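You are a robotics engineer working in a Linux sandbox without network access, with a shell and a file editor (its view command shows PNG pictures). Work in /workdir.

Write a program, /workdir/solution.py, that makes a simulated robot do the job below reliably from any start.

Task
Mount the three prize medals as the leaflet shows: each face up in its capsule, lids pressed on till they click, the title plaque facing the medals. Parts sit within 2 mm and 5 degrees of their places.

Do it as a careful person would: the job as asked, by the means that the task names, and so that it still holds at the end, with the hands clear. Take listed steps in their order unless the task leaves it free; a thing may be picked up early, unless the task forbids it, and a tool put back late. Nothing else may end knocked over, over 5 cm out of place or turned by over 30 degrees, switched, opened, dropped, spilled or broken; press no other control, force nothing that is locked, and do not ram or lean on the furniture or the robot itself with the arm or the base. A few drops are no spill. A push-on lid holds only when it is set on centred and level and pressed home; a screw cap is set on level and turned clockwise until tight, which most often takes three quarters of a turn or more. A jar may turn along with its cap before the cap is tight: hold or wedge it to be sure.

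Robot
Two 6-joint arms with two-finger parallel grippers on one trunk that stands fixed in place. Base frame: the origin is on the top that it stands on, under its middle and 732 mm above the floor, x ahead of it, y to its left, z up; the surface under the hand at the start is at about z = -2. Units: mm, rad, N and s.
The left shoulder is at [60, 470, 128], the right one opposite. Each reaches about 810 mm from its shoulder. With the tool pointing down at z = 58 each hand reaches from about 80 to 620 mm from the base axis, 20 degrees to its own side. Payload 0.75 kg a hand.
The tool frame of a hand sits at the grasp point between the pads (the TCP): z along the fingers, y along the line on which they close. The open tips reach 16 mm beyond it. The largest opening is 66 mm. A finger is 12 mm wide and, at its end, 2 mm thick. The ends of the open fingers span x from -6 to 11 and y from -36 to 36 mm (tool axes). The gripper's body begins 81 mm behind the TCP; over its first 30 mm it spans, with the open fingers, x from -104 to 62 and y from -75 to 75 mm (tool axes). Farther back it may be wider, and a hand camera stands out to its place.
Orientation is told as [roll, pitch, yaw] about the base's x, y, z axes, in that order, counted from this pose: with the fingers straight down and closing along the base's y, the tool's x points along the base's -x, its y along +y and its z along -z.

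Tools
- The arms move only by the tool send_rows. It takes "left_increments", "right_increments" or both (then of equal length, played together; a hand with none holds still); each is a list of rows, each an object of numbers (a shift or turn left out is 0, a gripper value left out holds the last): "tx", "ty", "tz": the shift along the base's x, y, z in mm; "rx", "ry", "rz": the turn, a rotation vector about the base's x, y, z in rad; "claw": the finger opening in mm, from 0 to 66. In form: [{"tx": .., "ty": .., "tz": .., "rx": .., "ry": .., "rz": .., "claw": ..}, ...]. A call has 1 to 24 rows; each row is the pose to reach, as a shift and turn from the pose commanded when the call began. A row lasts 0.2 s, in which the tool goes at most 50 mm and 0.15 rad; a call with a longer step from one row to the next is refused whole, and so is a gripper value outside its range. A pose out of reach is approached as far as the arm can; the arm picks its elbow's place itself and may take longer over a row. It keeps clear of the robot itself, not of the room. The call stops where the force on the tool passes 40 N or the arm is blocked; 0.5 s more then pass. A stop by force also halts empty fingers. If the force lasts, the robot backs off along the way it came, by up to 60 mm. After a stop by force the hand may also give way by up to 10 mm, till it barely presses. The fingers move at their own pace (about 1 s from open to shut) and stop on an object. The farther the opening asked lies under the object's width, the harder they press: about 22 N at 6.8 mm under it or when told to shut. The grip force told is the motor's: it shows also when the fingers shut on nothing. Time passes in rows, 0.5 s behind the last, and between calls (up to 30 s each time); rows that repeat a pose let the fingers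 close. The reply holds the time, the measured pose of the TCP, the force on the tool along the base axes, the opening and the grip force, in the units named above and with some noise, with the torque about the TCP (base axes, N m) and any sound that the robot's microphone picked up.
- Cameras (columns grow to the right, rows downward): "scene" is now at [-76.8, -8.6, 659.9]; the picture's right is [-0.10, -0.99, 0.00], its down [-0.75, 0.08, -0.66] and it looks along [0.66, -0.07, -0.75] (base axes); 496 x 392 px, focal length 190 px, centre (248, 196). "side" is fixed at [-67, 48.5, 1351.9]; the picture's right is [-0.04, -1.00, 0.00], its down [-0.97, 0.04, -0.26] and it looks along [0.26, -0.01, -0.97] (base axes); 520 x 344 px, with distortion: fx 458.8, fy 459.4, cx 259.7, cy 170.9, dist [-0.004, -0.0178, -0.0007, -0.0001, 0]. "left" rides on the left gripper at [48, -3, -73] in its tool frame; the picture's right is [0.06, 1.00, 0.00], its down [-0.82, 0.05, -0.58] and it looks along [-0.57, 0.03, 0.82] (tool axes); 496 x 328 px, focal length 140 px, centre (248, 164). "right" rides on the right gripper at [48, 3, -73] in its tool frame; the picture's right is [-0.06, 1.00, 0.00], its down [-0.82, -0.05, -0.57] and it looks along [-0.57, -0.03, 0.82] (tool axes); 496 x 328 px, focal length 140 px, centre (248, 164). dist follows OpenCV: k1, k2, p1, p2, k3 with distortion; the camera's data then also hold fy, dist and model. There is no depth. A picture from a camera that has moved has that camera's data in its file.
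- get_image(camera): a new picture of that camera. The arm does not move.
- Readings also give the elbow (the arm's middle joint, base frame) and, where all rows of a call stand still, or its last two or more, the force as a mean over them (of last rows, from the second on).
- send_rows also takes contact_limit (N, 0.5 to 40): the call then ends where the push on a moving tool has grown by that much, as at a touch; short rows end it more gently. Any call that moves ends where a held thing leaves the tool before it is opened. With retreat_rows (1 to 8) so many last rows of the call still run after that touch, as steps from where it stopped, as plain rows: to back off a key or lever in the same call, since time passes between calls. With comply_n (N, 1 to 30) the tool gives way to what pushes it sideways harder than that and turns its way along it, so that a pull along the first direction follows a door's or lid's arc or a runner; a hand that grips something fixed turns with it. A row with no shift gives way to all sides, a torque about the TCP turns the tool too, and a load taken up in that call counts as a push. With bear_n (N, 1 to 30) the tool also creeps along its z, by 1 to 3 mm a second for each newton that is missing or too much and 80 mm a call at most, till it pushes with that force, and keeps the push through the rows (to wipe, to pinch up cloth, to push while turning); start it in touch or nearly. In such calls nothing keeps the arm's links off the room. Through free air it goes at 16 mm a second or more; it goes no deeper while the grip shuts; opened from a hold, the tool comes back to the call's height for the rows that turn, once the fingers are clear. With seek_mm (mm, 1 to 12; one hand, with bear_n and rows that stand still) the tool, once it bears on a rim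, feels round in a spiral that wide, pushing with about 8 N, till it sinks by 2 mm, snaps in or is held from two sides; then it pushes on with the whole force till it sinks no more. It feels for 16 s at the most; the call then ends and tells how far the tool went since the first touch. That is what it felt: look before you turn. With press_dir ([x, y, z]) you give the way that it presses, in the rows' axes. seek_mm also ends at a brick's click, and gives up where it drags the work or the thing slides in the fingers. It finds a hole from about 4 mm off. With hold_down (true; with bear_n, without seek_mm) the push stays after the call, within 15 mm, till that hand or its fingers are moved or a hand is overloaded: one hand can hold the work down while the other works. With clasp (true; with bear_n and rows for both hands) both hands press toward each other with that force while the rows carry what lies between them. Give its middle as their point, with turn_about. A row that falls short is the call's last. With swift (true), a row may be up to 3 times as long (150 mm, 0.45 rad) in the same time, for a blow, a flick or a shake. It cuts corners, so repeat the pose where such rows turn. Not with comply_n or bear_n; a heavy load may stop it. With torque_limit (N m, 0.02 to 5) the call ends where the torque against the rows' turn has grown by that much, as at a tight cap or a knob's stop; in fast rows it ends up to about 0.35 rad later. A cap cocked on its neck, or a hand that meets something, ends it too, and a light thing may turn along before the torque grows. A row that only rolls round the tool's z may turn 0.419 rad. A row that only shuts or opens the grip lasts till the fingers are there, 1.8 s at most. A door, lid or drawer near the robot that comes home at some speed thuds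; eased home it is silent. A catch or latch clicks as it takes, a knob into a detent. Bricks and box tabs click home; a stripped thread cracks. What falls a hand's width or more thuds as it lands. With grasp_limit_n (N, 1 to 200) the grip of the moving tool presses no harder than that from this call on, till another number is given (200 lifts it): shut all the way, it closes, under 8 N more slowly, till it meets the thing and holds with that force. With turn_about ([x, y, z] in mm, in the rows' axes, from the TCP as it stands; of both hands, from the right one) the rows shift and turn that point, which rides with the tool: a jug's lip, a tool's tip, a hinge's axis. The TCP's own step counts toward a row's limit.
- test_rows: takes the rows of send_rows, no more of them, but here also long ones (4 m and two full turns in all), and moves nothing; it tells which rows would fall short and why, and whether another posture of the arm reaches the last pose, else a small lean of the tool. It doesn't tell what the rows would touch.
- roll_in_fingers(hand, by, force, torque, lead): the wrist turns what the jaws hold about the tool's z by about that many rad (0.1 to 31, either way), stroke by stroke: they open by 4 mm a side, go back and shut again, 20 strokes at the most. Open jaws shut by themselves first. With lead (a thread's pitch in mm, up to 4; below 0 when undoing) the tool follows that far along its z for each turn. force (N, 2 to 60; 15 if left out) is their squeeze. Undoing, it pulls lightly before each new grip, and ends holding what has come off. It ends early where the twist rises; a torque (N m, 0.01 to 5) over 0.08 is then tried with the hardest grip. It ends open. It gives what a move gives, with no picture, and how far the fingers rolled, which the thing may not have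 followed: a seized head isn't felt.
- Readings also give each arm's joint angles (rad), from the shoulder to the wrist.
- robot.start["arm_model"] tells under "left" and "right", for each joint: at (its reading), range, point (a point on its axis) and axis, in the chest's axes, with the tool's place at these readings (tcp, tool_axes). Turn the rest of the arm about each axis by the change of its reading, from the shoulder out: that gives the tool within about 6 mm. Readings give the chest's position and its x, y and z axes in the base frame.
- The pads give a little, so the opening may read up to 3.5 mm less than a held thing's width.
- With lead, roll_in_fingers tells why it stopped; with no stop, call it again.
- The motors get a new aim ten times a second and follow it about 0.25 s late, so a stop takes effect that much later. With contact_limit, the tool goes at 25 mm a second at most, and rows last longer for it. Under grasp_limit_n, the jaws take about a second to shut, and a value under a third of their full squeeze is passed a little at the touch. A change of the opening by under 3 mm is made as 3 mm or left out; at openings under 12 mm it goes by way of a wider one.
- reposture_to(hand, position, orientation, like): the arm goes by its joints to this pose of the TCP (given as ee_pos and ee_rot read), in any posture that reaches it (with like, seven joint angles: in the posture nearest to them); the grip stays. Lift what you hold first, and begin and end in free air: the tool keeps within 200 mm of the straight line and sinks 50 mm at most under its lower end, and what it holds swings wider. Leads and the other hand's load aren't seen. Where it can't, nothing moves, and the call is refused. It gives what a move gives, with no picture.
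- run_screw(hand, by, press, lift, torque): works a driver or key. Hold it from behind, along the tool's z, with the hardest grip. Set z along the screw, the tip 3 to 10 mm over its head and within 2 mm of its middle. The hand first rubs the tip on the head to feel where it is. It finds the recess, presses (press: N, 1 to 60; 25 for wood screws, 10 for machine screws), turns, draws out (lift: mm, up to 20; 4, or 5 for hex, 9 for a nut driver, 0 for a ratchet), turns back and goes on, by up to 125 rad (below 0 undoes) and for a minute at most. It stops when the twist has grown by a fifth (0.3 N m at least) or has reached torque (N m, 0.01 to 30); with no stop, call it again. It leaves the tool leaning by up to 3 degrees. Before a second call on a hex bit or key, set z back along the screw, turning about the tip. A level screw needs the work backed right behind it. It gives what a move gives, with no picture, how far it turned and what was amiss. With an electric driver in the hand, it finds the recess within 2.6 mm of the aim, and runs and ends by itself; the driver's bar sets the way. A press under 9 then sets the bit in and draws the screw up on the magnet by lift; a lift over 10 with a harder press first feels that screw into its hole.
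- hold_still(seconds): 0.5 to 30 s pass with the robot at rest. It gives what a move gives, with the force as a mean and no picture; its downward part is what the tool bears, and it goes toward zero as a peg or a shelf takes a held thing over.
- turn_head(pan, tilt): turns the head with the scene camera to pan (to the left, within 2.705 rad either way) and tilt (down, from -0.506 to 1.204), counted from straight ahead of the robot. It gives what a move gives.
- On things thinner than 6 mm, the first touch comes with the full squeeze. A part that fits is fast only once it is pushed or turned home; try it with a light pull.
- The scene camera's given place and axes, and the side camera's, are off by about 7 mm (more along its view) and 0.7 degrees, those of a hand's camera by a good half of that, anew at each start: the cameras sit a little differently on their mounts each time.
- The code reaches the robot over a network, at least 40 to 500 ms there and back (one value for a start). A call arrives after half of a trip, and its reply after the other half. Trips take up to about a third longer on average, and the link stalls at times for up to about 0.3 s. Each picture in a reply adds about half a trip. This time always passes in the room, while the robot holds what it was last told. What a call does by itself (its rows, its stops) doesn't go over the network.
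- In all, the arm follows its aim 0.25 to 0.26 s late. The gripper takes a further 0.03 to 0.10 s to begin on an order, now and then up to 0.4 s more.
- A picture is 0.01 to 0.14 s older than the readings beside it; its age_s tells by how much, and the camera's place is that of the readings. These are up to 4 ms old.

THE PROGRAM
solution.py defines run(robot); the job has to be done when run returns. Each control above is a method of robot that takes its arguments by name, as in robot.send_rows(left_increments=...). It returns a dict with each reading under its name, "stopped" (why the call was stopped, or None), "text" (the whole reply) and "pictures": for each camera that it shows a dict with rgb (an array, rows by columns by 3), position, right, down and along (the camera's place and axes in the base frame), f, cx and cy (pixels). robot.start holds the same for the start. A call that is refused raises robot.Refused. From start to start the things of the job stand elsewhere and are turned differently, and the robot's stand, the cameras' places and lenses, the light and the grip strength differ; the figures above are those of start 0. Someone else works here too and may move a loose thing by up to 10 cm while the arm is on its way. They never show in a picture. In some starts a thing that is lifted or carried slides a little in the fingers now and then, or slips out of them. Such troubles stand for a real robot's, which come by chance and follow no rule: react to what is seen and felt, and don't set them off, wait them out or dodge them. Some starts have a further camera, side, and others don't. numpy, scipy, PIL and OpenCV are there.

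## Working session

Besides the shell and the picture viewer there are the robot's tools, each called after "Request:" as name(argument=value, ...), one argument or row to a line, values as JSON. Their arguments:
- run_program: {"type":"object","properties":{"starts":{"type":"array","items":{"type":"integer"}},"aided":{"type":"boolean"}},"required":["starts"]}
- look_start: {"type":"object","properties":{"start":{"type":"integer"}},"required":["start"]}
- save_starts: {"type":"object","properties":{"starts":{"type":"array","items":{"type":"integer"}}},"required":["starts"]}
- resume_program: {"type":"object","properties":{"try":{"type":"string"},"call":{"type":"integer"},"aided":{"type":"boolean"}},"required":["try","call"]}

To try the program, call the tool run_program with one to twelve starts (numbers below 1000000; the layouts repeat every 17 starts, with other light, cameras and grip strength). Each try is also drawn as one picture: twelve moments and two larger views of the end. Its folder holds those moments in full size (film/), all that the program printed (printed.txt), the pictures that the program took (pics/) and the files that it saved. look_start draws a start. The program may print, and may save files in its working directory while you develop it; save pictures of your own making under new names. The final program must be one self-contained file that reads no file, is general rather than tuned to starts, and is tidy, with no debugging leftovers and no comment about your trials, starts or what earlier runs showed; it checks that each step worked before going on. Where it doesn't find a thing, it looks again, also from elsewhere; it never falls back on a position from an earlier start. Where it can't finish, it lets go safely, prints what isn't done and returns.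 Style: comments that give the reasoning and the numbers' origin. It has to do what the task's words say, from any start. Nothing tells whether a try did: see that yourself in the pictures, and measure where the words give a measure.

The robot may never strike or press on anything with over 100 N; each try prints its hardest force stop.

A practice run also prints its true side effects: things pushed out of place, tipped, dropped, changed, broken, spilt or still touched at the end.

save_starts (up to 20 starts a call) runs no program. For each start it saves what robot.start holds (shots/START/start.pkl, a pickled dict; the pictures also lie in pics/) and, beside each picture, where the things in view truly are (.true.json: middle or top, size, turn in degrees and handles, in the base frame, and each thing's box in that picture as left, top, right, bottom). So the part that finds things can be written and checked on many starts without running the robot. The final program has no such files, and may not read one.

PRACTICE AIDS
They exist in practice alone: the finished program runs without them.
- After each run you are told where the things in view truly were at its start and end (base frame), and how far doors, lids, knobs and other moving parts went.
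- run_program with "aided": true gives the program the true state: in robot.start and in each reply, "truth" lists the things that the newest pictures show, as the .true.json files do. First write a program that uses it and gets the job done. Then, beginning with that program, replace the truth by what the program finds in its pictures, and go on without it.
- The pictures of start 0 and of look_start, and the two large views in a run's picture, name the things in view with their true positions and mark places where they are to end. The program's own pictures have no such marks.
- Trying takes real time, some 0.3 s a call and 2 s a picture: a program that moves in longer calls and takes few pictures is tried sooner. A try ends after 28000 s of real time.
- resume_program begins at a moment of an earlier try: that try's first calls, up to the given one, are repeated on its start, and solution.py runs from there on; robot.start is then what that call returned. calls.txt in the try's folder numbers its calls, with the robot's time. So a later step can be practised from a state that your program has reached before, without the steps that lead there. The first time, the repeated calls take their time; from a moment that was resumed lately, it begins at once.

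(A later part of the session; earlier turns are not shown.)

```bash
cd /workdir; ls runs | tail -15; for r in 282 180 116 161; do echo == $r; grep -nE "CYCLE|BACK|FORTH|TROUBLE" runs/045_start$r/notes.txt | head -40; done; cat t_cyc.py; cat f.sh
```

```text
044_start281
044_start282
044_start283
044_start284
044_start285
044_start286
044_start287
045_start114
045_start116
045_start120
045_start150
045_start153
045_start161
045_start180
045_start282
== 282
20:27 TROUBLE large cup Trouble('it is not where it was')
86:168 CYCLE 0 True
87:175 BACK
91:187 FORTH
107:221 CYCLE 1 True
108:228 BACK
109:230 TROUBLE on the way back Trouble('the arm fell short')
111:235 TROUBLE title plaque Trouble('it has to be set down and taken anew')
123:254 TROUBLE title plaque Trouble('it is not in the fingers')
126:332 TROUBLE title plaque Trouble('where no hand gets to, it may be a chance match')
128:352 TROUBLE title plaque Trouble('where no hand gets to, it may be a chance match')
131:373 CYCLE 2 False
== 180
77:138 CYCLE 0 True
78:145 BACK
79:147 TROUBLE on the way back Trouble('the arm fell short')
81:151 TROUBLE title plaque Trouble('the arm stopped: stopped in row 5 (left hand): the held thing left the tool; the commanded pose is now the measured one')
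84:262 CYCLE 1 False
== 116
66:109 TROUBLE medium cup Trouble('it is not where it was')
107:196 CYCLE 0 True
108:204 BACK
109:206 TROUBLE on the way back Trouble('the arm fell short')
110:210 TROUBLE title plaque Trouble('the arm fell short')
112:215 TROUBLE title plaque Trouble('it has to be set down and taken anew')
125:237 TROUBLE title plaque Trouble('it is not in the fingers')
128:344 CYCLE 1 False
== 161
96:174 CYCLE 0 True
97:182 BACK
101:194 FORTH
119:235 CYCLE 1 True
120:243 BACK
124:255 FORTH
142:292 CYCLE 2 True
143:300 BACK
147:312 FORTH
167:353 CYCLE 3 True
168:361 BACK
172:373 FORTH
192:414 CYCLE 4 True
193:422 BACK
197:434 FORTH
201:436 TROUBLE title plaque Trouble('it is not where it was')
203:455 TROUBLE title plaque Trouble('where no hand gets to, it may be a chance match')
206:553 CYCLE 5 False


def _all3(self):
    """plaque only: mount it, take it out, stand it far out on the left, and again"""
    p = self.parts[-1]
    for other in self.parts[:3]: self.attempt(other)
    for cycle in range(6):
        self.attempt(p)
        note('CYCLE', cycle, p.seated)
        if not p.seated or cycle == 5: return
        p.seated, p.fell = False, False
        arm = self.arms[0]
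        try:
            self.call(arm); arm.rise(72)
            grasp = self.grasp(p, -np.pi / 2, 0.1)
            arm.move(shifted(p.pose @ grasp, 25 * UP), claw=18)
            self.look(arm); arm.trim[:] = 0
            arm.settle(shifted(p.pose @ grasp, 16 * UP), 8, 1.0); arm.settle(p.pose @ grasp, 16, 0.6)
            arm.part, arm.held, arm.grip_yaw = p, inv(arm.tool()) @ p.pose, -np.pi / 2
            arm.grip(0, 200)
            note('BACK')
            arm.move(shifted(arm.tool(), 14 * UP), speed=8)
            self.carry(arm, level((76, 0, 0)) @ inv(arm.held), 5, 8)
            self.carry(arm, level((76, 215, 0)) @ inv(arm.held), 6, 30)
            self.carry(arm, level((103, 215, 0)) @ inv(arm.held), 4, 10)
            arm.sink(p.hull(p.pose)[:, 2].min() + 1.5)
            self.release(arm); p.pose = level((103, 215, 0))
            note('FORTH')
        except Trouble as t:
            note('TROUBLE on the way back', repr(t))
Job.mount_all = _all3
# ./f.sh 020_start5 from to [exclude]
awk -v a=$2 -v b=$3 '$1>=a && $1<=b' runs/$1/notes.txt | grep -vE "free fit|hover|face|!! send|${4:-zzz}" | sed -E "s/\[\(.*//; s/ +/ /g; s/\[ /[/g; s/miss.*//; s/Trouble\('//; s/the arm stopped: stopped in//" | cut -c1-135 | uniq; echo
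```

```bash
cd /workdir; diff old/v14b/p4_job.py p4_job.py; diff old/v14b/p2_vision.py p2_vision.py; diff old/v14b/p3_arm.py p3_arm.py; diff old/v14b/p1_geom.py p1_geom.py
```

```text
384,385c384,385
<     def carry(self, arm, target):
<         """To 14 mm over the target, and no higher on the way than needed: a part that slips falls less far."""
---
>     def carry(self, arm, target, over=14, speed=24):
>         """To so many mm over the target, and no higher on the way than needed: a part that slips falls less far."""
389,391c389,391
<         height = self.relief(sweep, [part]).max() + 12
<         lifts = [max(height - hull[:, 2].min(), least) for hull, least in zip(hulls, (0, 14))]
<         arm.move(shifted(start, lifts[0] * UP), shifted(target, lifts[1] * UP), shifted(target, 14 * UP), speed=24)
---
>         height = self.relief(sweep, [part]).max() + min(over, 12)
>         lifts = [max(height - hull[:, 2].min(), least) for hull, least in zip(hulls, (0, over))]
>         arm.move(shifted(start, lifts[0] * UP), shifted(target, lifts[1] * UP), shifted(target, over * UP), speed=speed)
393a394,404
>     def skim(self, arm):
>         """Take the plaque behind its slot, close over the bare board between stand and pegs.
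> 
>         Lying flat it cannot be set up again. So it goes end first, and sideways only at
>         under 50 mm/s, at which it would not topple over its 4 mm foot if it were dropped.
>         """
>         lane = (STAND[1] + PEGS[0][0] - PEG_RADIUS) / 2
>         for y, speed in ((arm.part.pose[1, 3], 8), (0, 24)):
>             if self.free(np.array([lane, y, 0]), arm.part):
>                 self.carry(arm, level((lane, y, 0)) @ inv(arm.held), 6, speed)
> 
736c747
<                 if arm and refusals == 2:  # a fresh grasp may do better, or a lid's other side
---
>                 if arm and (refusals == 2 or part.askew):  # a fresh grasp may do better, or a lid's other side
761a773,774
>                     elif part.kind == "plaque":
>                         self.skim(arm)
419c419
<         return apply(placed, np.array(list(itertools.product((-1, 1), (-1, 1), (0, 2)))) * self.HALF)
---
>         return apply(placed, np.array(list(itertools.product((-1, 1), np.linspace(-1, 1, 9), (0, 2)))) * self.HALF)
```

```bash
cd /workdir; sed -n 100,131p runs/045_start282/notes.txt | cut -c1-220; echo; sed -n 72,84p runs/045_start180/notes.txt | cut -c1-220; echo; sed -n 104,128p runs/045_start116/notes.txt | cut -c1-220; echo; sed -n 190,206p runs/045_start161/notes.txt | cut -c1-220; for r in 114 120 150 153; do echo == $r; grep -E "CYCLE|TROUBLE" runs/045_start$r/notes.txt | cut -c1-150; done
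```

```text
200   held [ 3.5  0.  35.4] d [ 0.2 -0.   0. ] True at [ 77.2 216.8   6.7] t0.1 TRUE [ 77.5 216.3   7.4] t0 y0 [(0, 0), (12, 12)]
202   held [ 3.5  0.  35.4] d [ 0. -0. -0.] True at [64.1  6.4 47.4] t6.2 TRUE [63.7  6.4 47.5] t6 y0 [(14, 14), (16, 17)]
205   hover [0.1 0.9] 3.49 [-0.3  0.1  0.1] at [39.2  4.3 34.5] t6.1 TRUE [38.6  2.3 34.5] t6 y0 [(17, 19), (15, 16)]
206   bite [ 0.2  1.7 -4.6] F [ 1.1 -0.9  0.5]
207   slid [ 0.4 -2.5 -7.7] of [-0. -8. -0.] F [-0.9  3.8  2. ]
209   sunk [0.5 2.8 0.6] tips 35.99 F [-0.4  6.2 10. ] at [39.3  2.8 16.6] t6.7 TRUE [39.2  1.4 16.5] t1 y1
220   touch -0.00 F [-0.5  2.4  7.8] at [38.8  0.  16. ] t0.0 TRUE [38.5 -0.4 15.4] t0 y1
221 CYCLE 1 True
228 BACK
230 TROUBLE on the way back Trouble('the arm fell short')
235   held [ 6.9  0.9 35. ] d [0. 0. 0.] False at [63.3  5.  45.1] t6.5 TRUE [62.7  5.5 38.5] t6 y1 [(1, 16), (15, 15)]
235 TROUBLE title plaque Trouble('it has to be set down and taken anew')
237   held [ 6.9  0.9 35. ] d [0. 0. 0.] False at [ 71.4 -15.3  16.5] t0.4 TRUE [ 70.1 -16.6  10.4] t1 y0 [(0, 7), (13, 13)]
239   held [ 6.9  0.9 35. ] d [0. 0. 0.] False at [ 71.  -14.7   6.2] t0.2 TRUE [ 70.1 -15.6  -0.6] t0 y0 [(0, 7), (10, 10)]
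245   free fit [ 70.2 -14.4   0. ] 0.30 0.80
245   measure 0.75 15 at [ 70.4 -14.6   0. ] t0.0 TRUE [ 70.  -16.6  -0.6] t0 y0 [(4, 17), (35, 35)]
245 PLAN title plaque 0.12 left yaw -90.46 lean 0.00 direct True
247   free fit [ 70.4 -14.2   0. ] 0.27 0.80
247   measure 0.80 16 at [ 70.5 -14.2   0. ] t0.0 TRUE [ 70.  -16.6  -0.6] t0 y0 [(3, 22), (34, 34)]
250   free fit [ 70.5 -14.6   0. ] 0.23 0.95
250   measure 1.00 20 at [ 70.5 -14.4   0. ] t0.1 TRUE [ 70.  -16.6  -0.6] t0 y0 [(0, 8), (18, 19)]
252   pre [0.1 0.  0. ] 0.60 err [-0.5 -0.8  0.4] miss [-1.8 -0.2  1.7  0.   0.5 -7.4] trim [-0.7  3.5 -3.  -0.4  5.8 -1.5]
254   grip 10.40 jump [-8.7 -3.5 -0.6]
254 TROUBLE title plaque Trouble('it is not in the fingers')
310   touch -5.71 F [-0.2 -1.4  2.3] at [38.8  0.  16. ] t0.0 TRUE [ 87.2 -10.2  -6.6] t62 y3
332 found title plaque 0.20 0.60 at [184.4  94.7 -14. ] t0.0 TRUE [ 87.2 -10.2  -6.6] t62 y3
332 TROUBLE title plaque Trouble('where no hand gets to, it may be a chance match')
352 found title plaque 0.21 0.55 at [183.  -82.3 -14. ] t0.0 TRUE [ 87.2 -10.2  -6.6] t62 y3
352 TROUBLE title plaque Trouble('where no hand gets to, it may be a chance match')
372 found title plaque 0.23 0.50 at [184.6  94.7 -14. ] t0.0 TRUE [ 87.2 -10.2  -6.6] t62 y3
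372 HOPELESS title plaque Hopeless('neither hand can take it')
373 CYCLE 2 False

124   hover [0.3 0.4] 3.20 [ 0. -0.  0.] at [39.3  3.8 34.2] t6.5 TRUE [39.7  4.4 29.5] t6 y0 [(12, 12), (13, 13)]
125   bite [-0.4  0.9 -4.8] F [ 0.6 -0.2  2.2]
126   slid [-0.5 -4.3 -5.7] of [-0. -8. -0.] F [1.2 1.8 6.1]
128   sunk [0.  1.3 3.9] tips 39.21 F [-2.8  8.3 13.4] at [38.8  1.3 19.9] t6.5 TRUE [39.3  1.4 15.5] t1 y0
137   touch 0.55 F [-2.7  5.2  9.4] at [38.8  0.  16. ] t0.0 TRUE [38.5 -0.4 15.4] t0 y0
138 CYCLE 0 True
145 BACK
147 TROUBLE on the way back Trouble('the arm fell short')
151    !! send_rows None stopped in row 5 (left hand): the held thing left the tool; the commanded pose is now the measured one
151 TROUBLE title plaque Trouble('the arm stopped: stopped in row 5 (left hand): the held thing left the tool; the commanded pose is now the measured one')
212   touch -6.46 F [-2.5  4.4  0.5] at [38.8  0.  16. ] t0.0 TRUE [51.4 -3.9 15.4] t0 y-2
261 HOPELESS title plaque Hopeless('it is not to be found')
262 CYCLE 1 False

183   slid [-0.7  5.7 -6. ] of [-0.  8. -0.] F [-2.5  3.6 -2.5]
185   sunk [-0.6  1.2  5.9] tips 42.71 F [-0.4  0.9  6.4] at [38.2  1.2 21.9] t4.1 TRUE [38.4  0.2 18.4] t3 y0
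195   touch 0.05 F [-1.1 -3.4  7.7] at [38.8  0.  16. ] t0.0 TRUE [38.6  0.4 15.4] t0 y1
196 CYCLE 0 True
204 BACK
206 TROUBLE on the way back Trouble('the arm fell short')
210 TROUBLE title plaque Trouble('the arm fell short')
215   held [ 5.5 -0.5 32.1] d [0. 0. 0.] False at [62.5 -4.3 37.1] t5.9 TRUE [63.  -4.3 26.5] t5 y0 [(2, 16), (12, 13)]
215 TROUBLE title plaque Trouble('it has to be set down and taken anew')
217   held [ 5.5 -0.5 32.1] d [0. 0. 0.] False at [66.5 15.2 14.8] t0.4 TRUE [66.7 16.9  4.4] t2 y1 [(2, 18), (13, 13)]
219   held [ 5.5 -0.5 32.1] d [0. 0. 0.] False at [68.1 13.7 10. ] t0.4 TRUE [68.  15.  -0.6] t1 y0 [(1, 17), (12, 12)]
225   free fit [70.  15.2 -0. ] 0.02 0.50
225   measure 0.50 10 at [69.9 15.  -0. ] t0.0 TRUE [68.2 14.  -0.6] t0 y0 [(4, 25), (36, 37)]
225 PLAN title plaque 0.08 right yaw 89.57 lean 0.00 direct True
228   free fit [68.9 16.1 -0. ] 1.09 0.65
228   measure 0.45 9 at [68.1 16.3 -0. ] t0.0 TRUE [68.2 14.  -0.6] t0 y0 [(2, 22), (35, 36)]
231   free fit [68.3 16.3 -0. ] 0.01 0.55
231   measure 0.50 10 at [68.2 16.3 -0. ] t0.1 TRUE [68.2 14.  -0.6] t0 y0 [(0, 7), (21, 21)]
233   pre [ 0.1  0.  -0. ] 0.45 err [-1.5  0.4 -0.1] miss [-1.9  2.7 -5.4 -3.6  4.3  1.5] trim [-0.6  2.3 -0.3 -2.2  1.4 -1.9]
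235   pre [-0.2  0.   0. ] 0.55 err [-1.4 -0.1  0.5] miss [-1.6  3.5 -5.2 -2.1  1.2 -0.6] trim [-1.6  4.4 -3.4 -3.5  2.1 -2.2]
237   grip 10.80 jump [-8.9  2.2 -0.3]
237 TROUBLE title plaque Trouble('it is not in the fingers')
293   touch -6.22 F [-0.7 -2.2  0.9] at [38.8  0.  16. ] t0.0 TRUE [90.8 10.7 -7.6] t62 y-14
343 HOPELESS title plaque Hopeless('it is not to be found')
344 CYCLE 1 False

403   sunk [-0.4  2.6  1.8] tips 36.01 F [-1.6  1.7  5.6] at [38.4  2.6 17.8] t3.5 TRUE [37.4  0.6 18.4] t3 y1
413   touch 0.62 F [-2.5 -3.7  6. ] at [38.8  0.  16. ] t0.0 TRUE [37.5  1.6 15.4] t0 y1
414 CYCLE 4 True
422 BACK
425   held [ 8.1 -1.  37.8] d [0. 0. 0.] False at [75.5 -0.9  6.3] t0.2 TRUE [75.   0.1  9.4] t1 y1 [(9, 9), (10, 10)]
427   held [ 8.1 -1.  37.8] d [0. 0. 0.] False at [ 76.5 215.3   3.3] t0.3 TRUE [ 74.9 215.7   6.4] t0 y1 [(0, 0), (10, 10)]
429   held [ 8.1 -1.  37.8] d [0. 0. 0.] False at [101.4 215.9   4.4] t0.4 TRUE [100.  216.8   7.4] t0 y1 [(0, 0), (9, 9)]
434 FORTH
434 PLAN title plaque 0.93 left yaw -90.01 lean 0.12 direct True
436   free fit [103.6 215.   -0. ] 0.07 0
436   measure 0 11 at [103.6 215.   -0. ] t0.0 TRUE [114.2 216.4  -8.6] t67 y0 [(0, 0), (51, 51)]
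436 TROUBLE title plaque Trouble('it is not where it was')
455 found title plaque 0.19 0.50 at [192.1  85.2 -14. ] t0.0 TRUE [114.2 216.4  -8.6] t67 y0
455 TROUBLE title plaque Trouble('where no hand gets to, it may be a chance match')
505   touch -7.41 F [-2.1 -4.   0.6] at [38.8  0.  16. ] t0.0 TRUE [114.2 216.4  -8.6] t67 y0
552 HOPELESS title plaque Hopeless('it is not to be found')
553 CYCLE 5 False
== 114
179 CYCLE 0 True
209 TROUBLE title plaque Trouble('the arm stopped: stopped in row 5 (left hand): the held thing left the tool; the commanded pose is now the measured 
252 CYCLE 1 True
311 CYCLE 2 True
346 TROUBLE title plaque Trouble('it has to be set down and taken anew')
391 CYCLE 3 True
446 CYCLE 4 True
503 CYCLE 5 True
== 120
174 CYCLE 0 True
235 CYCLE 1 True
300 CYCLE 2 True
357 CYCLE 3 True
416 CYCLE 4 True
479 CYCLE 5 True
== 150
174 CYCLE 0 True
235 CYCLE 1 True
294 CYCLE 2 True
347 TROUBLE title plaque Trouble('it has to be set down and taken anew')
390 CYCLE 3 True
449 CYCLE 4 True
506 CYCLE 5 True
== 153
140 CYCLE 0 True
191 CYCLE 1 True
246 CYCLE 2 True
301 CYCLE 3 True
352 CYCLE 4 True
405 CYCLE 5 True
```

```bash
cd /workdir; cat p4_job.py
```

```text
class Job:
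    """The leaflet's steps: cups into the sockets, medals into the cups, lids on, plaque into the slot."""

    # How far the fingertips reach down a part's side. On a medal they must leave
    # enough of its 5 mm free for it to enter the cup before they meet the rim.
    OVERLAP = {"cup": 7.0, "lid": 5.0, "medal": 3.2, "capsule": 6.5, "plaque": 12.0}
    # As a part enters its seat: by how many mm one edge leads the middle, and keeps off the wall.
    SLANT = {"cup": 2.5, "lid": 2.5, "medal": 2.5, "capsule": 2.8, "plaque": 5.0}
    CLEAR = {"cup": 1.3, "lid": -1.3, "medal": 1.2, "capsule": 1.3, "plaque": 4.0}
    FLIP_LEANS = (0.6, -0.45)  # rad, either way: the gripper's body stays 30 mm over the tips
    GRIP = 12  # N: gentle on the thin capsules; the metal parts get the full squeeze
    TRAVEL_Z = 72.0  # empty fingertips clear the stand's load (48 mm) here
    # What stands round the board, kept clear of with a margin: x and y range, height.
    NEIGHBOURS = (((210, 500, 223, 465), 70), ((300, 500, 223, 465), 115), ((210, 500, -445, -285), 120),
                  ((-50, 130, 490, 700), 160), ((-50, 130, -700, -490), 160))
    # Parts in plain view score 0.25 to 0.38. Chance matches stay under 0.26 in a few views and
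    # under 0.18 in many. When nothing better turns up, a weaker match is worth a close look.
    STRONG, FAIR, WEAK = 0.26, 0.18, 0.11

    def __init__(self, robot):
        self.robot = robot
        self.arms = [Arm(robot, "left"), Arm(robot, "right")]
        self.parts = [Medal(size) if kind == "medal" else Disc(kind, size)
                      for kind in ("cup", "medal", "lid", "capsule") for size in ("large", "small", "medium")]
        self.parts.append(Plaque())
        self.clicks = 0

    def of_kind(self, kind, part):
        return next(other for other in self.parts if (other.kind, other.size) == (kind, part.size))

    def known(self, *ignored):
        return [part for part in self.parts if part.pose is not None and part not in ignored]

    # ---- Seeing ----

    def look(self, arm):
        view = arm.picture()
        if arm.part:
            arm.part.pose = arm.tool(view.q) @ arm.held
        arm.locate(view, [part.hull(part.pose) for part in self.known()])
        return view

    def calibrate(self):
        """Find the stand, learn each arm's errors from views of it, and find the parts in the same views."""
        for arm in self.arms:
            arm.sync(arm.rest)
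            arm.parked = True
        for pan, slope in ((None, None), (0.0, 0.85), (0.2, 0.95), (-0.2, 0.75)):
            if pan is not None:
                self.robot.turn_head(pan=pan, tilt=slope)
            stand, share = find_stand(View(self.robot.get_image(camera="scene")["pictures"]["scene"]))
            note('stand', share)  #D
            if share > 0.5:
                break
        else:
            raise Trouble("the stand is not to be seen")
        survey = []
        for arm in self.arms:
            arm.base, views = inv(stand), []
            self.call(arm)
            for x, y, z, yaw in ((-45, 190, 170, 0), (30, 110, 90, -0.8), (40, 100, 80, 0.4),
                                 (55, 210, 170, 0), (150, 215, 170, 0)):
                arm.move(hand((x, arm.sign * y, z), arm.sign * yaw), claw=66)
                views.append(arm.picture())
            arm.learn(views)
            note(arm.side, arm.state[:6] * 57.3, arm.state[16:19], [v.info for v in views])  #D
            survey, stand = survey + views, inv(arm.frame(arm.state))
        for v in survey: keep('survey', v)  #D
        self.find(survey, [part for part in self.parts if part.kind != "capsule"], self.FAIR)

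    def poses(self, part):
        """How a part would lie at each place. Once carried, it may have fallen on a loose part or pushed that away."""
        def support(points, loose):
            tops = [np.where(other.distance(points - other.pose[:3, 3]) < 0, other.pose[2, 3] + other.height, TABLE_Z)
                    for other in self.known(part) if other.seated or loose]
            return np.max(tops + [ground(points)], 0)

        poses = [part.resting(lambda points: support(points, loose)) for loose in {False, part.handled}]
        return np.unique(np.vstack(poses), axis=0) if part.handled else poses[0]

    def vacant(self, part, places):
        """Whether the part could be at each place: beside the known things, or on a part but off its middle."""
        apart = [~inside(box, places) for box, _ in self.NEIGHBOURS]
        for other in self.known(part):
            upon = other.seated | (places[:, 2] > other.pose[2, 3] + 3)
            apart.append(np.where(upon, norm(places[:, :2] - other.pose[:2, 3], axis=1) > 5,
                                  other.distance(apply(inv(other.pose), places)) > 0.3 * part.width + 2))
        return np.all(apart, 0)

    def screened(self, view, part):
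        """The view without the rims that look like the part's own: the mounted ones, or all once it is lost."""
        view, lost = copy.deepcopy(view), part.handled and part.pose is None
        for other in self.known(part):
            if part.kind in ("cup", "lid") and other.kind in ("cup", "lid", "capsule") and (other.seated or lost):
                view.hide(view.project(other.hull(other.pose)), 1)
        return view

    def candidates(self, part, views):
        """The four best matches of a part as (value, part, fit). Places where it was sought in vain count less."""
        poses, views = self.poses(part), [self.screened(view, part) for view in views]
        scores = part.match(views, poses) * self.vacant(part, poses[:, :3, 3])
        for _ in range(4):
            guess = poses[scores.argmax()]
            near = sorted((view for view in views if view.sees(view.project(part.hull(guess))).mean() > 0.35),
                          key=lambda view: -part.worth(apply(inv(guess), view.camera[:3, 3])))[:3]
            if near:
                fit = part.fit(near, guess, (4, 4, *part.LOOSE), (3, 2, 2))
                if tilt(guess) == 0 and tilt(fit.pose) < 0.08 and abs(fit.x[2]) < 3:  # flat on what is under it
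                    fit.pose = level(np.r_[fit.pose[:2, 3], guess[2, 3]], heading(fit.pose))
                if fit.share > 0.4:  # a leaning part may lie too far from all tried poses to score well at one
                    score = (scores.max() + max(scores.max(), part.match(views, fit.pose[None])[0])) / 2
                    yield score + fit.strength - 0.03 * part.misses(guess), part, fit
            scores[norm(poses[:, :2, 3] - guess[:2, 3], axis=1) < 20] = 0

    def find(self, views, parts, least):
        """Give the missing parts their poses. Their rings are much alike, so the best matches choose first."""
        while parts:
            matches = [match for part in parts for match in self.candidates(part, views)]
            for value, part, fit in sorted(matches, key=lambda match: -match[0]):
                if part.pose is None and value > least and self.vacant(part, fit.pose[None, :3, 3])[0]:
                    part.pose = fit.pose
                    note('found', part.name, value, fit.share, *versus(self, part))  #D
            missing = [part for part in parts if part.pose is None]
            parts = missing if len(missing) < len(parts) else []

    def search(self, part):
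        """Look for a missing part from where the hand is, from above, then from lower down and farther out."""
        views, part.fell, part.face_down = [], False, None
        for spots in ((), ((-140, 130, 170), (-45, 190, 170), (55, 210, 170), (150, 215, 170)),
                      ((-90, 120, 120), (20, 80, 120), (110, 110, 120),
                       (150, 300, 130), (60, 350, 130), (-60, 310, 130))):
            for arm in sorted(self.arms, key=lambda arm: arm.parked)[:2 if spots else 1]:
                self.call(arm)
                arm.rise(self.TRAVEL_Z)
                for tool in [hand((x, arm.sign * y, z), 0) for x, y, z in spots] or [shifted(arm.tool(), 10 * UP)]:
                    if self.effort(arm, tool, 66, []) < 6 and arm.keeps_clear(tool):
                        arm.move(tool, claw=66)
                        views.append(self.look(arm))
                        keep('search', views[-1])  #D
                missing = [other for other in self.parts
                           if other is part or other.pose is None and not other.seated and other.kind != "capsule"]
                self.find(views, missing, self.FAIR if len(views) > 5 else self.STRONG)
                if part.pose is not None:
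                    return
        if part.handled and part.kind != "cup":  # in its own seat it hardly shows, so that is felt for once more
            part.pose, part.fell, part.handled = level(self.seat(part)[0]), True, False
            return
        self.find(views, [part], self.WEAK)
        if part.pose is None:
            raise Hopeless("it is not to be found")

    def measure(self, part, views, spread, reaches):
        """Refit a part at rest. One that lies flat has the height of what it lies on."""
        views = [self.screened(view, part) for view in views]
        fit = part.fit(views, part.pose, (spread, spread, *part.LOOSE), reaches)
        x, y, z = fit.pose[:3, 3]
        support = min((TABLE_Z, 0.0, PEG_Z, FLOOR_Z, FELT_Z), key=lambda height: abs(height - z))
        note('  free fit', fit.pose[:3, 3], tilt(fit.pose) * 57.3, fit.share)  #D
        if tilt(fit.pose) < 0.08 and abs(support - z) < 2.2:
            guess = level((x, y, support), heading(fit.pose))
            fit = part.fit(views, guess, (1.5, 1.5, 0.3, 0.003, 0.003, part.LOOSE[3]), (2, 2))
        note('  measure', fit.share, fit.hits, *versus(self, part, fit.pose), views[-1].info)  #D
        keep('measure', views[-1], rim(part, fit.pose, views[-1]), name=part.name, fit=fit.pose)  #D
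        if fit.share < 0.4:
            part.lose()
            raise Trouble("it is not where it was")
        part.pose = fit.pose

    def check_hold(self, arm):
        """The pads give, so a held part reads up to 3.5 mm narrower than it is."""
        if not arm.part.width - 3.6 < arm.width < arm.part.width + 1.5:
            raise Trouble("it is not in the fingers")

    def measure_held(self, arm):
        """Refit the part in the fingers."""
        self.check_hold(arm)
        part, view = arm.part, self.screened(self.look(arm), arm.part)
        pivot = UP * (part.height - self.OVERLAP[part.kind] / 2)
        placed = part.in_fingers(view, view.tool @ arm.held, arm.grip_yaw, pivot)
        before = arm.held  #D
        if placed is not None:
            arm.held = inv(view.tool) @ placed
        part.pose = view.tool @ arm.held
        note('  held', arm.held[:3, 3], 'd', gap(before, arm.held)[[0, 2, 4]] * (1, 1, 57.3), placed is not None, *versus(self, part), view.info)  #D
        keep('held', view, rim(part, part.pose, view))  #D

    # ---- Planning ----

    def relief(self, points, ignored, room=5):
        """The height of whatever lies under the points, with some room round the parts."""
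        heights = [np.where(inside(RACK, points), RACK_Z, ground(points))]
        heights += [np.where(inside(box, points), top, TABLE_Z) for box, top in self.NEIGHBOURS]
        # The leaflet leans back by 20 degrees. Its foot is 185 mm or more behind the stand, and behind the parts.
        foot = max([185] + [part.hull(part.pose)[:, 0].max() for part in self.known() if part.pose[1, 3] < 245])
        heights.append(np.where(abs(points[:, 1] + 30) < 255, (points[:, 0] - foot) / 0.364 + TABLE_Z, TABLE_Z))
        plaque = self.parts[-1]
        if not plaque.handled and plaque not in ignored:  # it tips so easily that its rack is shunned, seen full or not
            middle = np.r_[np.reshape(RACK, (2, 2)).mean(1), 0]
            heights.append(np.where(plaque.distance(points - middle) < room, plaque.height, TABLE_Z))
        for part in self.known(*ignored):
            beside = part.distance(apply(inv(part.pose), np.c_[points[:, :2], np.full(len(points), part.pose[2, 3])]))
            beside -= part.height * np.sin(tilt(part.pose))
            heights.append(np.where(beside < room, part.hull(part.pose)[:, 2].max(), TABLE_Z))
        return np.max(heights, 0)

    def free(self, place, part):
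        """Whether there is room for a part and the open fingers at a place."""
        around = np.mgrid[-60:61:4, -60:61:4, 0:1].reshape(3, -1).T
        return self.relief(place + around[part.distance(around) < 15], [part]).max() <= place[2]

    def effort(self, arm, tool, opening, ignored):
        """How awkward a pose of the hand is; 1 is as bad as one more handing over."""
        try:
            q = arm.joints(tool)
        except Trouble:
            return np.inf
        fingers = [(x, side * (opening / 2 + y), z) for side in (1, -1) for x, y, z in
                   ((-1.5, 0, 15.5), (8, 0, 15.5), (-1.5, 2.3, 15.5), (8, 2.3, 15.5), (3, 4, 11), (-4, 6.5, 5),
                    (10, 6.5, 5), (-11, 2, -10), (14, 14, -10), (-15, 25, -40), (15, 25, -40),
                    (-20, 42, -60), (0, 42, -60), (20, 42, -60))]
        body = [(x, side * y, -75) for side in (1, -1) for x, y in
                ((-110, 28), (-70, 28), (68, 22), (28, 80), (0, 80), (-28, 80))]
        points = apply(tool, fingers + body)
        # The hand comes down some millimetres off its aim, so near misses count too, the nearer the more.
        scatter, weights = np.vstack([(0, 0, 0), ring(8) * 2, ring(8) * 4.5]), np.repeat((2, 0.4, 0.2), (1, 8, 8))
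        heights = self.relief((points + scatter[:, None]).reshape(-1, 3), ignored, 0).reshape(len(scatter), -1)
        clashes = np.maximum((heights + 0.8 - points[:, 2]).max(1), 0)
        mast = max(45 - norm((points - arm.frame(arm.state)[:3, 3])[:, :2], axis=1).min(), 0)  # on the base's origin
        stretch = max(1.3 - q[2], 0) / 0.45  # with the elbow straighter than 0.85 rad the tool rests millimetres off
        lock = max(0.45 - q[4], 0) / 0.2  # with the wrist straight, its two rolls have one axis
        return (np.minimum(clashes, 1) @ weights + clashes[0] / 2 + mast / 5 + stretch ** 2 + lock ** 2
                + (tilt(tool @ pose(DOWN)) / 0.6) ** 2 + (q[5] / 2.5) ** 2)

    def opening(self, arm, part, grasp):
        """The effort of a grasp and the fingers' opening for it: wide where there is room."""
        return min((self.effort(arm, part.pose @ grasp, opening, [part]) + extra, opening)
                   for opening, extra in ((np.clip(part.width + 14, 30, 66), 0), (part.width + 7, 0.6)))

    def grasp(self, part, yaw, lean):
        """The tool's pose in the part's frame. It leans about the middle of what the pads cover.

        A medal is so thin that this has to be near the tips' lower corner, or that would meet the board.
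        """
        half, corner = self.OVERLAP[part.kind] / 2, np.clip(4.5 * lean, -2.7, 2.7) * (part.kind == "medal")
        return hand((0, 0, part.height - half), yaw, lean) @ pose(position=(-corner, 0, half))
< truncated lines 248-518 >
...part.pose, part.fell = level(seat, spin), True
                return
            arm.move(shifted(arm.tool(), 12 * UP), speed=8)
        raise Trouble("it does not go into its seat")

    def easiest(self, point, opening, yaw=None, twist=0.0):
        """The arm that gets its empty fingertips to a point most easily, and its tool's pose there."""
        options = []
        for arm, lean in itertools.product(self.arms, (0, 0.12, 0.25)):
            tool = hand(point, arm.bearing(point) + arm.sign * twist if yaw is None else yaw, lean)
            options.append((self.effort(arm, shifted(tool, 3 * UP), opening, self.parts) + arm.parked / 2, arm, tool))
        return min(options, key=lambda option: option[0])[1:]

    def bring(self, point, opening, yaw=None, twist=0.0, within=1.5):
        """Hold empty fingertips over a point. Returns the arm and the way left down."""
        arm, tool = self.easiest(point, opening, yaw, twist)
        self.call(arm)
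        far = norm(gap(arm.tool(), tool)[:2]) > 25
        if far:
            arm.rise(self.TRAVEL_Z)
        arm.move(*[shifted(tool, (self.TRAVEL_Z - point[2]) * UP)] * int(far), shifted(tool, 18 * UP), claw=opening)
        return arm, self.hover(arm, tool @ pose(position=TIPS), pose(position=TIPS), 8, (within, within, 9, 9))

    def feel(self, part):
        """Touch the middle of a part's seat from above. Returns the arm, and by how much the top is too high."""
        top = self.seat(part)[0] + (FOAM if part.kind == "cup" else part.height) * UP
        arm, left = self.bring(top, 14, 0.0 if part.kind == "plaque" else None)
        arm.sink(left + 5)
        self.look(arm)
        note('  touch', arm.tips_z() - top[2], 'F', arm.force, *versus(self, part))  #D
        return arm, arm.tips_z() - top[2]

    def coax(self, part):
        """Close the fingers just over the cup's rim, one way and across, so that what is caught on it drops home."""
        seat, mouth = self.seat(part)
        for twist in (np.pi / 2, 0):
            arm, left = self.bring(np.r_[seat[:2], mouth + 1.8], 66, twist=twist, within=1.0)
            arm.sink(left)
            arm.grip(part.width - 1, 5)
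            arm.send([arm.command], 66, grasp_limit_n=200)
            arm.rise(55)

    def astray(self, arm, lid):
        """Whether a lid shows so far off its cup's middle that coaxing fingers would land on it."""
        arm.move(shifted(arm.tool(), (self.TRAVEL_Z - arm.tips_z()) * UP), claw=66)
        for value, _, fit in self.candidates(lid, [self.look(arm)]):
            if value > self.FAIR and 33 - lid.radius < norm(gap(lid.pose, fit.pose)[:2]) < lid.radius:
                lid.pose, lid.fell = fit.pose, False
                return True
        return False

    def centre(self, plaque):
        """Push at the plaque from both ends, so that it drops in if one end rests on the slot's."""
        for side in (1, -1):
            # With the plaque home, the shut fingers' sloping backs touch it from 51 mm off the middle.
            arm, left = self.bring(np.array([SLOT[0], side * 85.0, 38.0]), 0, 0.0, within=2.5)
            arm.sink(left)
            arm.move(shifted(arm.tool(), (SLOT[0], side * 48.0, 38.0) - apply(arm.tool(), TIPS)), speed=4)
            arm.move(shifted(arm.tool(), (0, side * 12, 0)), speed=8)
            arm.rise(self.TRAVEL_Z)
            self.touched()
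            note('  centred', *versus(self, plaque))  #D

    def read_turn(self, medal, placed):
        """By how much a medal is turned, or None if no engraving shows.

        From straight above, the polished face mirrors the black hand and hides its engraving.
        """
        scores, centre = np.zeros(360), np.r_[placed[:2, 3], 50]
        spots = [(45, 20, -0.3), (45, 80, 0), (50, 0, 0), (40, 50, 0)]  # ahead, aside and lean
        tools = {arm: [level(centre, -arm.sign * yaw) @ hand((x, arm.sign * y, 0), 0, lean)
                       for yaw in (0, 1.3) for x, y, lean in spots] for arm in self.arms}
        efforts = {arm: [self.effort(arm, shifted(tool, -8 * UP), 66, []) for tool in tools[arm]] for arm in self.arms}
        for arm in sorted(self.arms, key=lambda arm: min(efforts[arm]) + arm.parked / 2):
            for tool, effort in zip(tools[arm], efforts[arm]):
                # A clear view scores 0.5 to 0.95 at the right turn and under 0.5 elsewhere, the plain back under 0.17.
                if scores.max() < 0.6 ** 3 and effort < 2.8 and arm.keeps_clear(tool):
                    self.call(arm)
                    arm.rise(centre[2])
                    arm.move(tool, claw=66)
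                    view = self.look(arm)
                    seen = placed if medal.seated else medal.fit([view], placed, (3, 3, *medal.LOOSE), (4, 2, 2)).pose
                    one = turn_scores(view, medal, seen)  #D
                    scores += np.maximum(turn_scores(view, medal, seen), 0) ** 3
                    note('  face', arm.side, [t is tool for t in tools[arm]].index(True), (one.argmax() + 180) % 360 - 180, float(one.max()), float(np.roll(one, -one.argmax())[6:-5].max()), *versus(self, medal, seen)); keep('face', view, name=medal.name, fit=seen)  #D
        return wrap(np.radians(scores.argmax())) if scores.max() > 0.38 ** 3 else None

    def lies_face_down(self, medal):
        """The pegs hold the medals face up. One that lies elsewhere may have turned over as it fell.

        If neither side can be read, it is left as it lay, after an even number of flips.
        """
        if not medal.handled and norm((medal.pose[:3, 3] - PEGS)[:, :2], axis=1).min() < PEG_RADIUS:
            return False
        return medal.flips < 4 and self.read_turn(medal, medal.pose) is None

    def straighten(self, capsule):
        """Grip, release and lid each turn a medal by some degrees. Turn its capsule back in the socket."""
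        for _ in range(12):
            angle = self.read_turn(self.of_kind("medal", capsule), level(capsule.pose[:3, 3] + FOAM * UP))
            if angle is None:
                raise Hopeless("no engraving shows, so its medal may be face down or askew")
            if abs(angle) < np.radians(2.5):  # half of what the task allows
                return
            top = capsule.pose[:3, 3] + (capsule.height - self.OVERLAP["lid"]) * UP
            arm, left = self.bring(top, 66, 0.0, within=0.9)
            arm.sink(left)
            arm.grip(0, 6)
            note('  turn', angle * 57.3, arm.width, arm.tips_z() - top[2], *versus(self, capsule))  #D
            arm.slide(np.zeros(3), np.clip(-angle, -0.6, 0.6))
            arm.grip(66)
            arm.rise(50, 8)
            self.touched()
            if not self.stands(capsule):
                capsule.pose = None
                raise Trouble("it has left its socket")
        raise Hopeless("its medal does not come straight")

    def stands(self, part):
        """Whether a cup or capsule stands level in its socket. Where the picture leaves a doubt, it is felt for.

        A cup that has turned over in a fall looks much the same, but its middle feels 5 mm too high.
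        """
        seat = self.seat(part)[0]
        arm = min(self.arms, key=lambda arm: arm.parked)
        arm.rise(self.TRAVEL_Z)
        if norm(arm.tool()[:2, 3] - seat[:2]) > 25 or arm.width < 60:
            arm, tool = self.easiest(np.r_[seat[:2], self.TRAVEL_Z], 66)
            self.call(arm)
            arm.move(tool, claw=66)
        view = self.look(arm)
        fit = part.fit([view], level(seat), (1.5, 1.5, *part.LOOSE), (4, 2, 2))
        note('  verify', fit.share, fit.x[:3], *versus(self, part, fit.pose), view.info)  #D
        keep('verify', view, rim(part, fit.pose, view), name=part.name)  #D
        part.pose = part.fit([view], level(seat), (0.6, 0.6, 0.3, 0.002, 0.002, 0.001), (2, 2)).pose
        if fit.share > 0.5 and tilt(fit.pose) < 0.06 and norm(fit.x[:3]) < 2.2 and part.face_down is False:
            return True
        if fit.share < 0.35:
            return False
        arm, excess = self.feel(part)
        arm.rise(arm.tips_z() + 18, 10)
        part.face_down = bool(part.kind == "cup" and excess > 4 and fit.x[2] < 2.5)
        return abs(excess) < 1.7

    def touched(self):
        """Let both filters find stand and board anew."""
        for arm in self.arms:
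            arm.jolted = True

    def press(self, arm):
        """Press on the lid under the fingertips, harder and harder, till it clicks."""
        touch = arm.q
        for force in range(6, 40, 4):
            if self.clicked() or norm(arm.force) > 32:  # the robot itself stops at 40 N
                break
            arm.push(touch, force)
            note('  press', force, arm.force)  #D
        arm.push(touch, 0)
        self.touched()

    def clicked(self):
        return sum(arm.clicks for arm in self.arms) > self.clicks

    def sits(self, part):
        """Whether a part sits in its seat, a lid with its click.

        Seated it feels within 1 mm of its height, caught on the rim 3 mm too high, and an empty seat 5 mm too low.
        """
        if part.kind in ("cup", "capsule"):
            if not self.stands(part):
                part.pose, part.fell = part.pose if part.face_down else None, False
                return False
            if part.kind == "capsule":
                self.straighten(part)
            return True
        part.pose = level(self.seat(part)[0])
        for attempt in range(4):  # the outlines of the others merge with their seats', so they are felt for
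            if attempt:
                (self.centre if part.kind == "plaque" else self.coax)(part)
            arm, excess = self.feel(part)
            home = -3 < excess < 1.7
            if home and part.kind == "lid":
                self.press(arm)
            arm.rise(arm.tips_z() + 18, 10)
            if self.clicked() if part.kind == "lid" else home:
                return True
            if excess <= -3:
                part.pose = None
                return False
            if part.kind == "lid" and not home and self.astray(arm, part):
                return False
        if home and part.flips > 2:
            raise Hopeless("it does not click")
        if home:  # a lid that has turned over in a fall feels much the same, lying on the rim
            part.face_down, excess = True, self.seat(part)[1] - part.pose[2, 3]
        part.pose, part.fell = shifted(part.pose, excess * UP), False  # it is stuck there, and is taken up anew
        return False

    def recover(self):
        """Take command again after a stop. Returns the arm that still holds a part, if one does."""
        if any(arm.command is None for arm in self.arms):
            for arm in sorted(self.arms, key=lambda arm: arm.command is not None):
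                arm.regain()
        for arm in self.arms:
            if arm.part:
                part, arm.part.pose = arm.part, arm.tool() @ arm.held
                try:
                    self.check_hold(arm)
                    return arm
                except Trouble:
                    arm.part, part.fell = None, True
                    arm.rise(self.TRAVEL_Z)
                    arm.grip(66)
        return None

    def close_up(self, capsule):
        """Once its lid has clicked, the three parts are one."""
        for part in self.parts:
            if part.size == capsule.size:
                part.pose = None
        capsule.pose, capsule.fell = level(self.seat(capsule)[0]), True

    def mount(self, part):
        """Whatever goes wrong, the next round starts from where the part then is."""
        self.clicks = sum(arm.clicks for arm in self.arms)
        failed, refusals = [], 0
        for _ in range(30):
            try:
                arm = self.recover()
                if arm and (refusals == 2 or part.askew):  # a fresh grasp may do better, or a lid's other side
                    refusals = 0
                    self.put_down(arm)
                    part.face_down = part.face_down or part.kind == "lid"
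                elif arm:
                    refusals += 1
                    (self.turn_over if part.face_down else self.insert)(arm)
                elif part.pose is None:
                    self.search(part)
                elif norm(part.pose[:2, 3] - self.seat(part)[0][:2]) < 12 and part.fell:
                    part.seated = self.sits(part)
                    if part.seated:
                        if part.kind == "lid":
                            self.close_up(self.of_kind("capsule", part))
                        return
                elif part.fell:
                    part.pose = None
                elif part.kind == "medal" and part.face_down is None:
                    part.face_down = self.lies_face_down(part)
                else:
                    arm, yaw, lean, direct = self.plan(part, failed)
                    failed.append((arm, part.pose @ self.grasp(part, yaw, lean)))
                    self.pick(arm, part, yaw, lean)
                    failed, refusals = [], 0
                    if not direct:
                        self.put_down(arm)
                    elif part.kind == "plaque":
                        self.skim(arm)
            except (Trouble, self.robot.Refused) as trouble:
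                note('TROUBLE', part.name, repr(trouble))  #D
                continue
        raise Hopeless("every try has failed")

    def let_go(self):
        """Empty the hands safely and take them clear."""
        for _ in range(3):
            try:
                arm = self.recover()
                if arm:
                    self.put_down(arm)
                for arm in self.arms:
                    arm.park()
                return
            except (Trouble, self.robot.Refused):
                continue

    def attempt(self, part):
        """Mount a part. If that fails, the rest of the job is still worth doing."""
        try:
            self.mount(part)
        except Hopeless as reason:
            note('HOPELESS', part.name, repr(reason))  #D
            print(f"{part.name}: {reason}")
            self.let_go()

    def mount_all(self):
        for index, part in enumerate(self.parts):
            if all(other.seated for other in self.parts[:index] if other.size == part.size):
                self.attempt(part)
        for part in self.parts:  # the later steps may have disturbed a capsule
            if part.kind == "capsule" and part.seated and not self.stands(part):
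                part.pose, part.seated = None, False
                self.attempt(part)


def run(robot):
    job = Job(robot)
    robot.job = job  #D
    try:
        job.calibrate()
        job.mount_all()
    except (Trouble, robot.Refused) as trouble:
        print("Stopped:", trouble)
    job.let_go()
    missing = [part.name for part in job.parts if not part.seated]
    print("Not done: " + ", ".join(missing) if missing else "All three medals and the plaque are mounted.")
```

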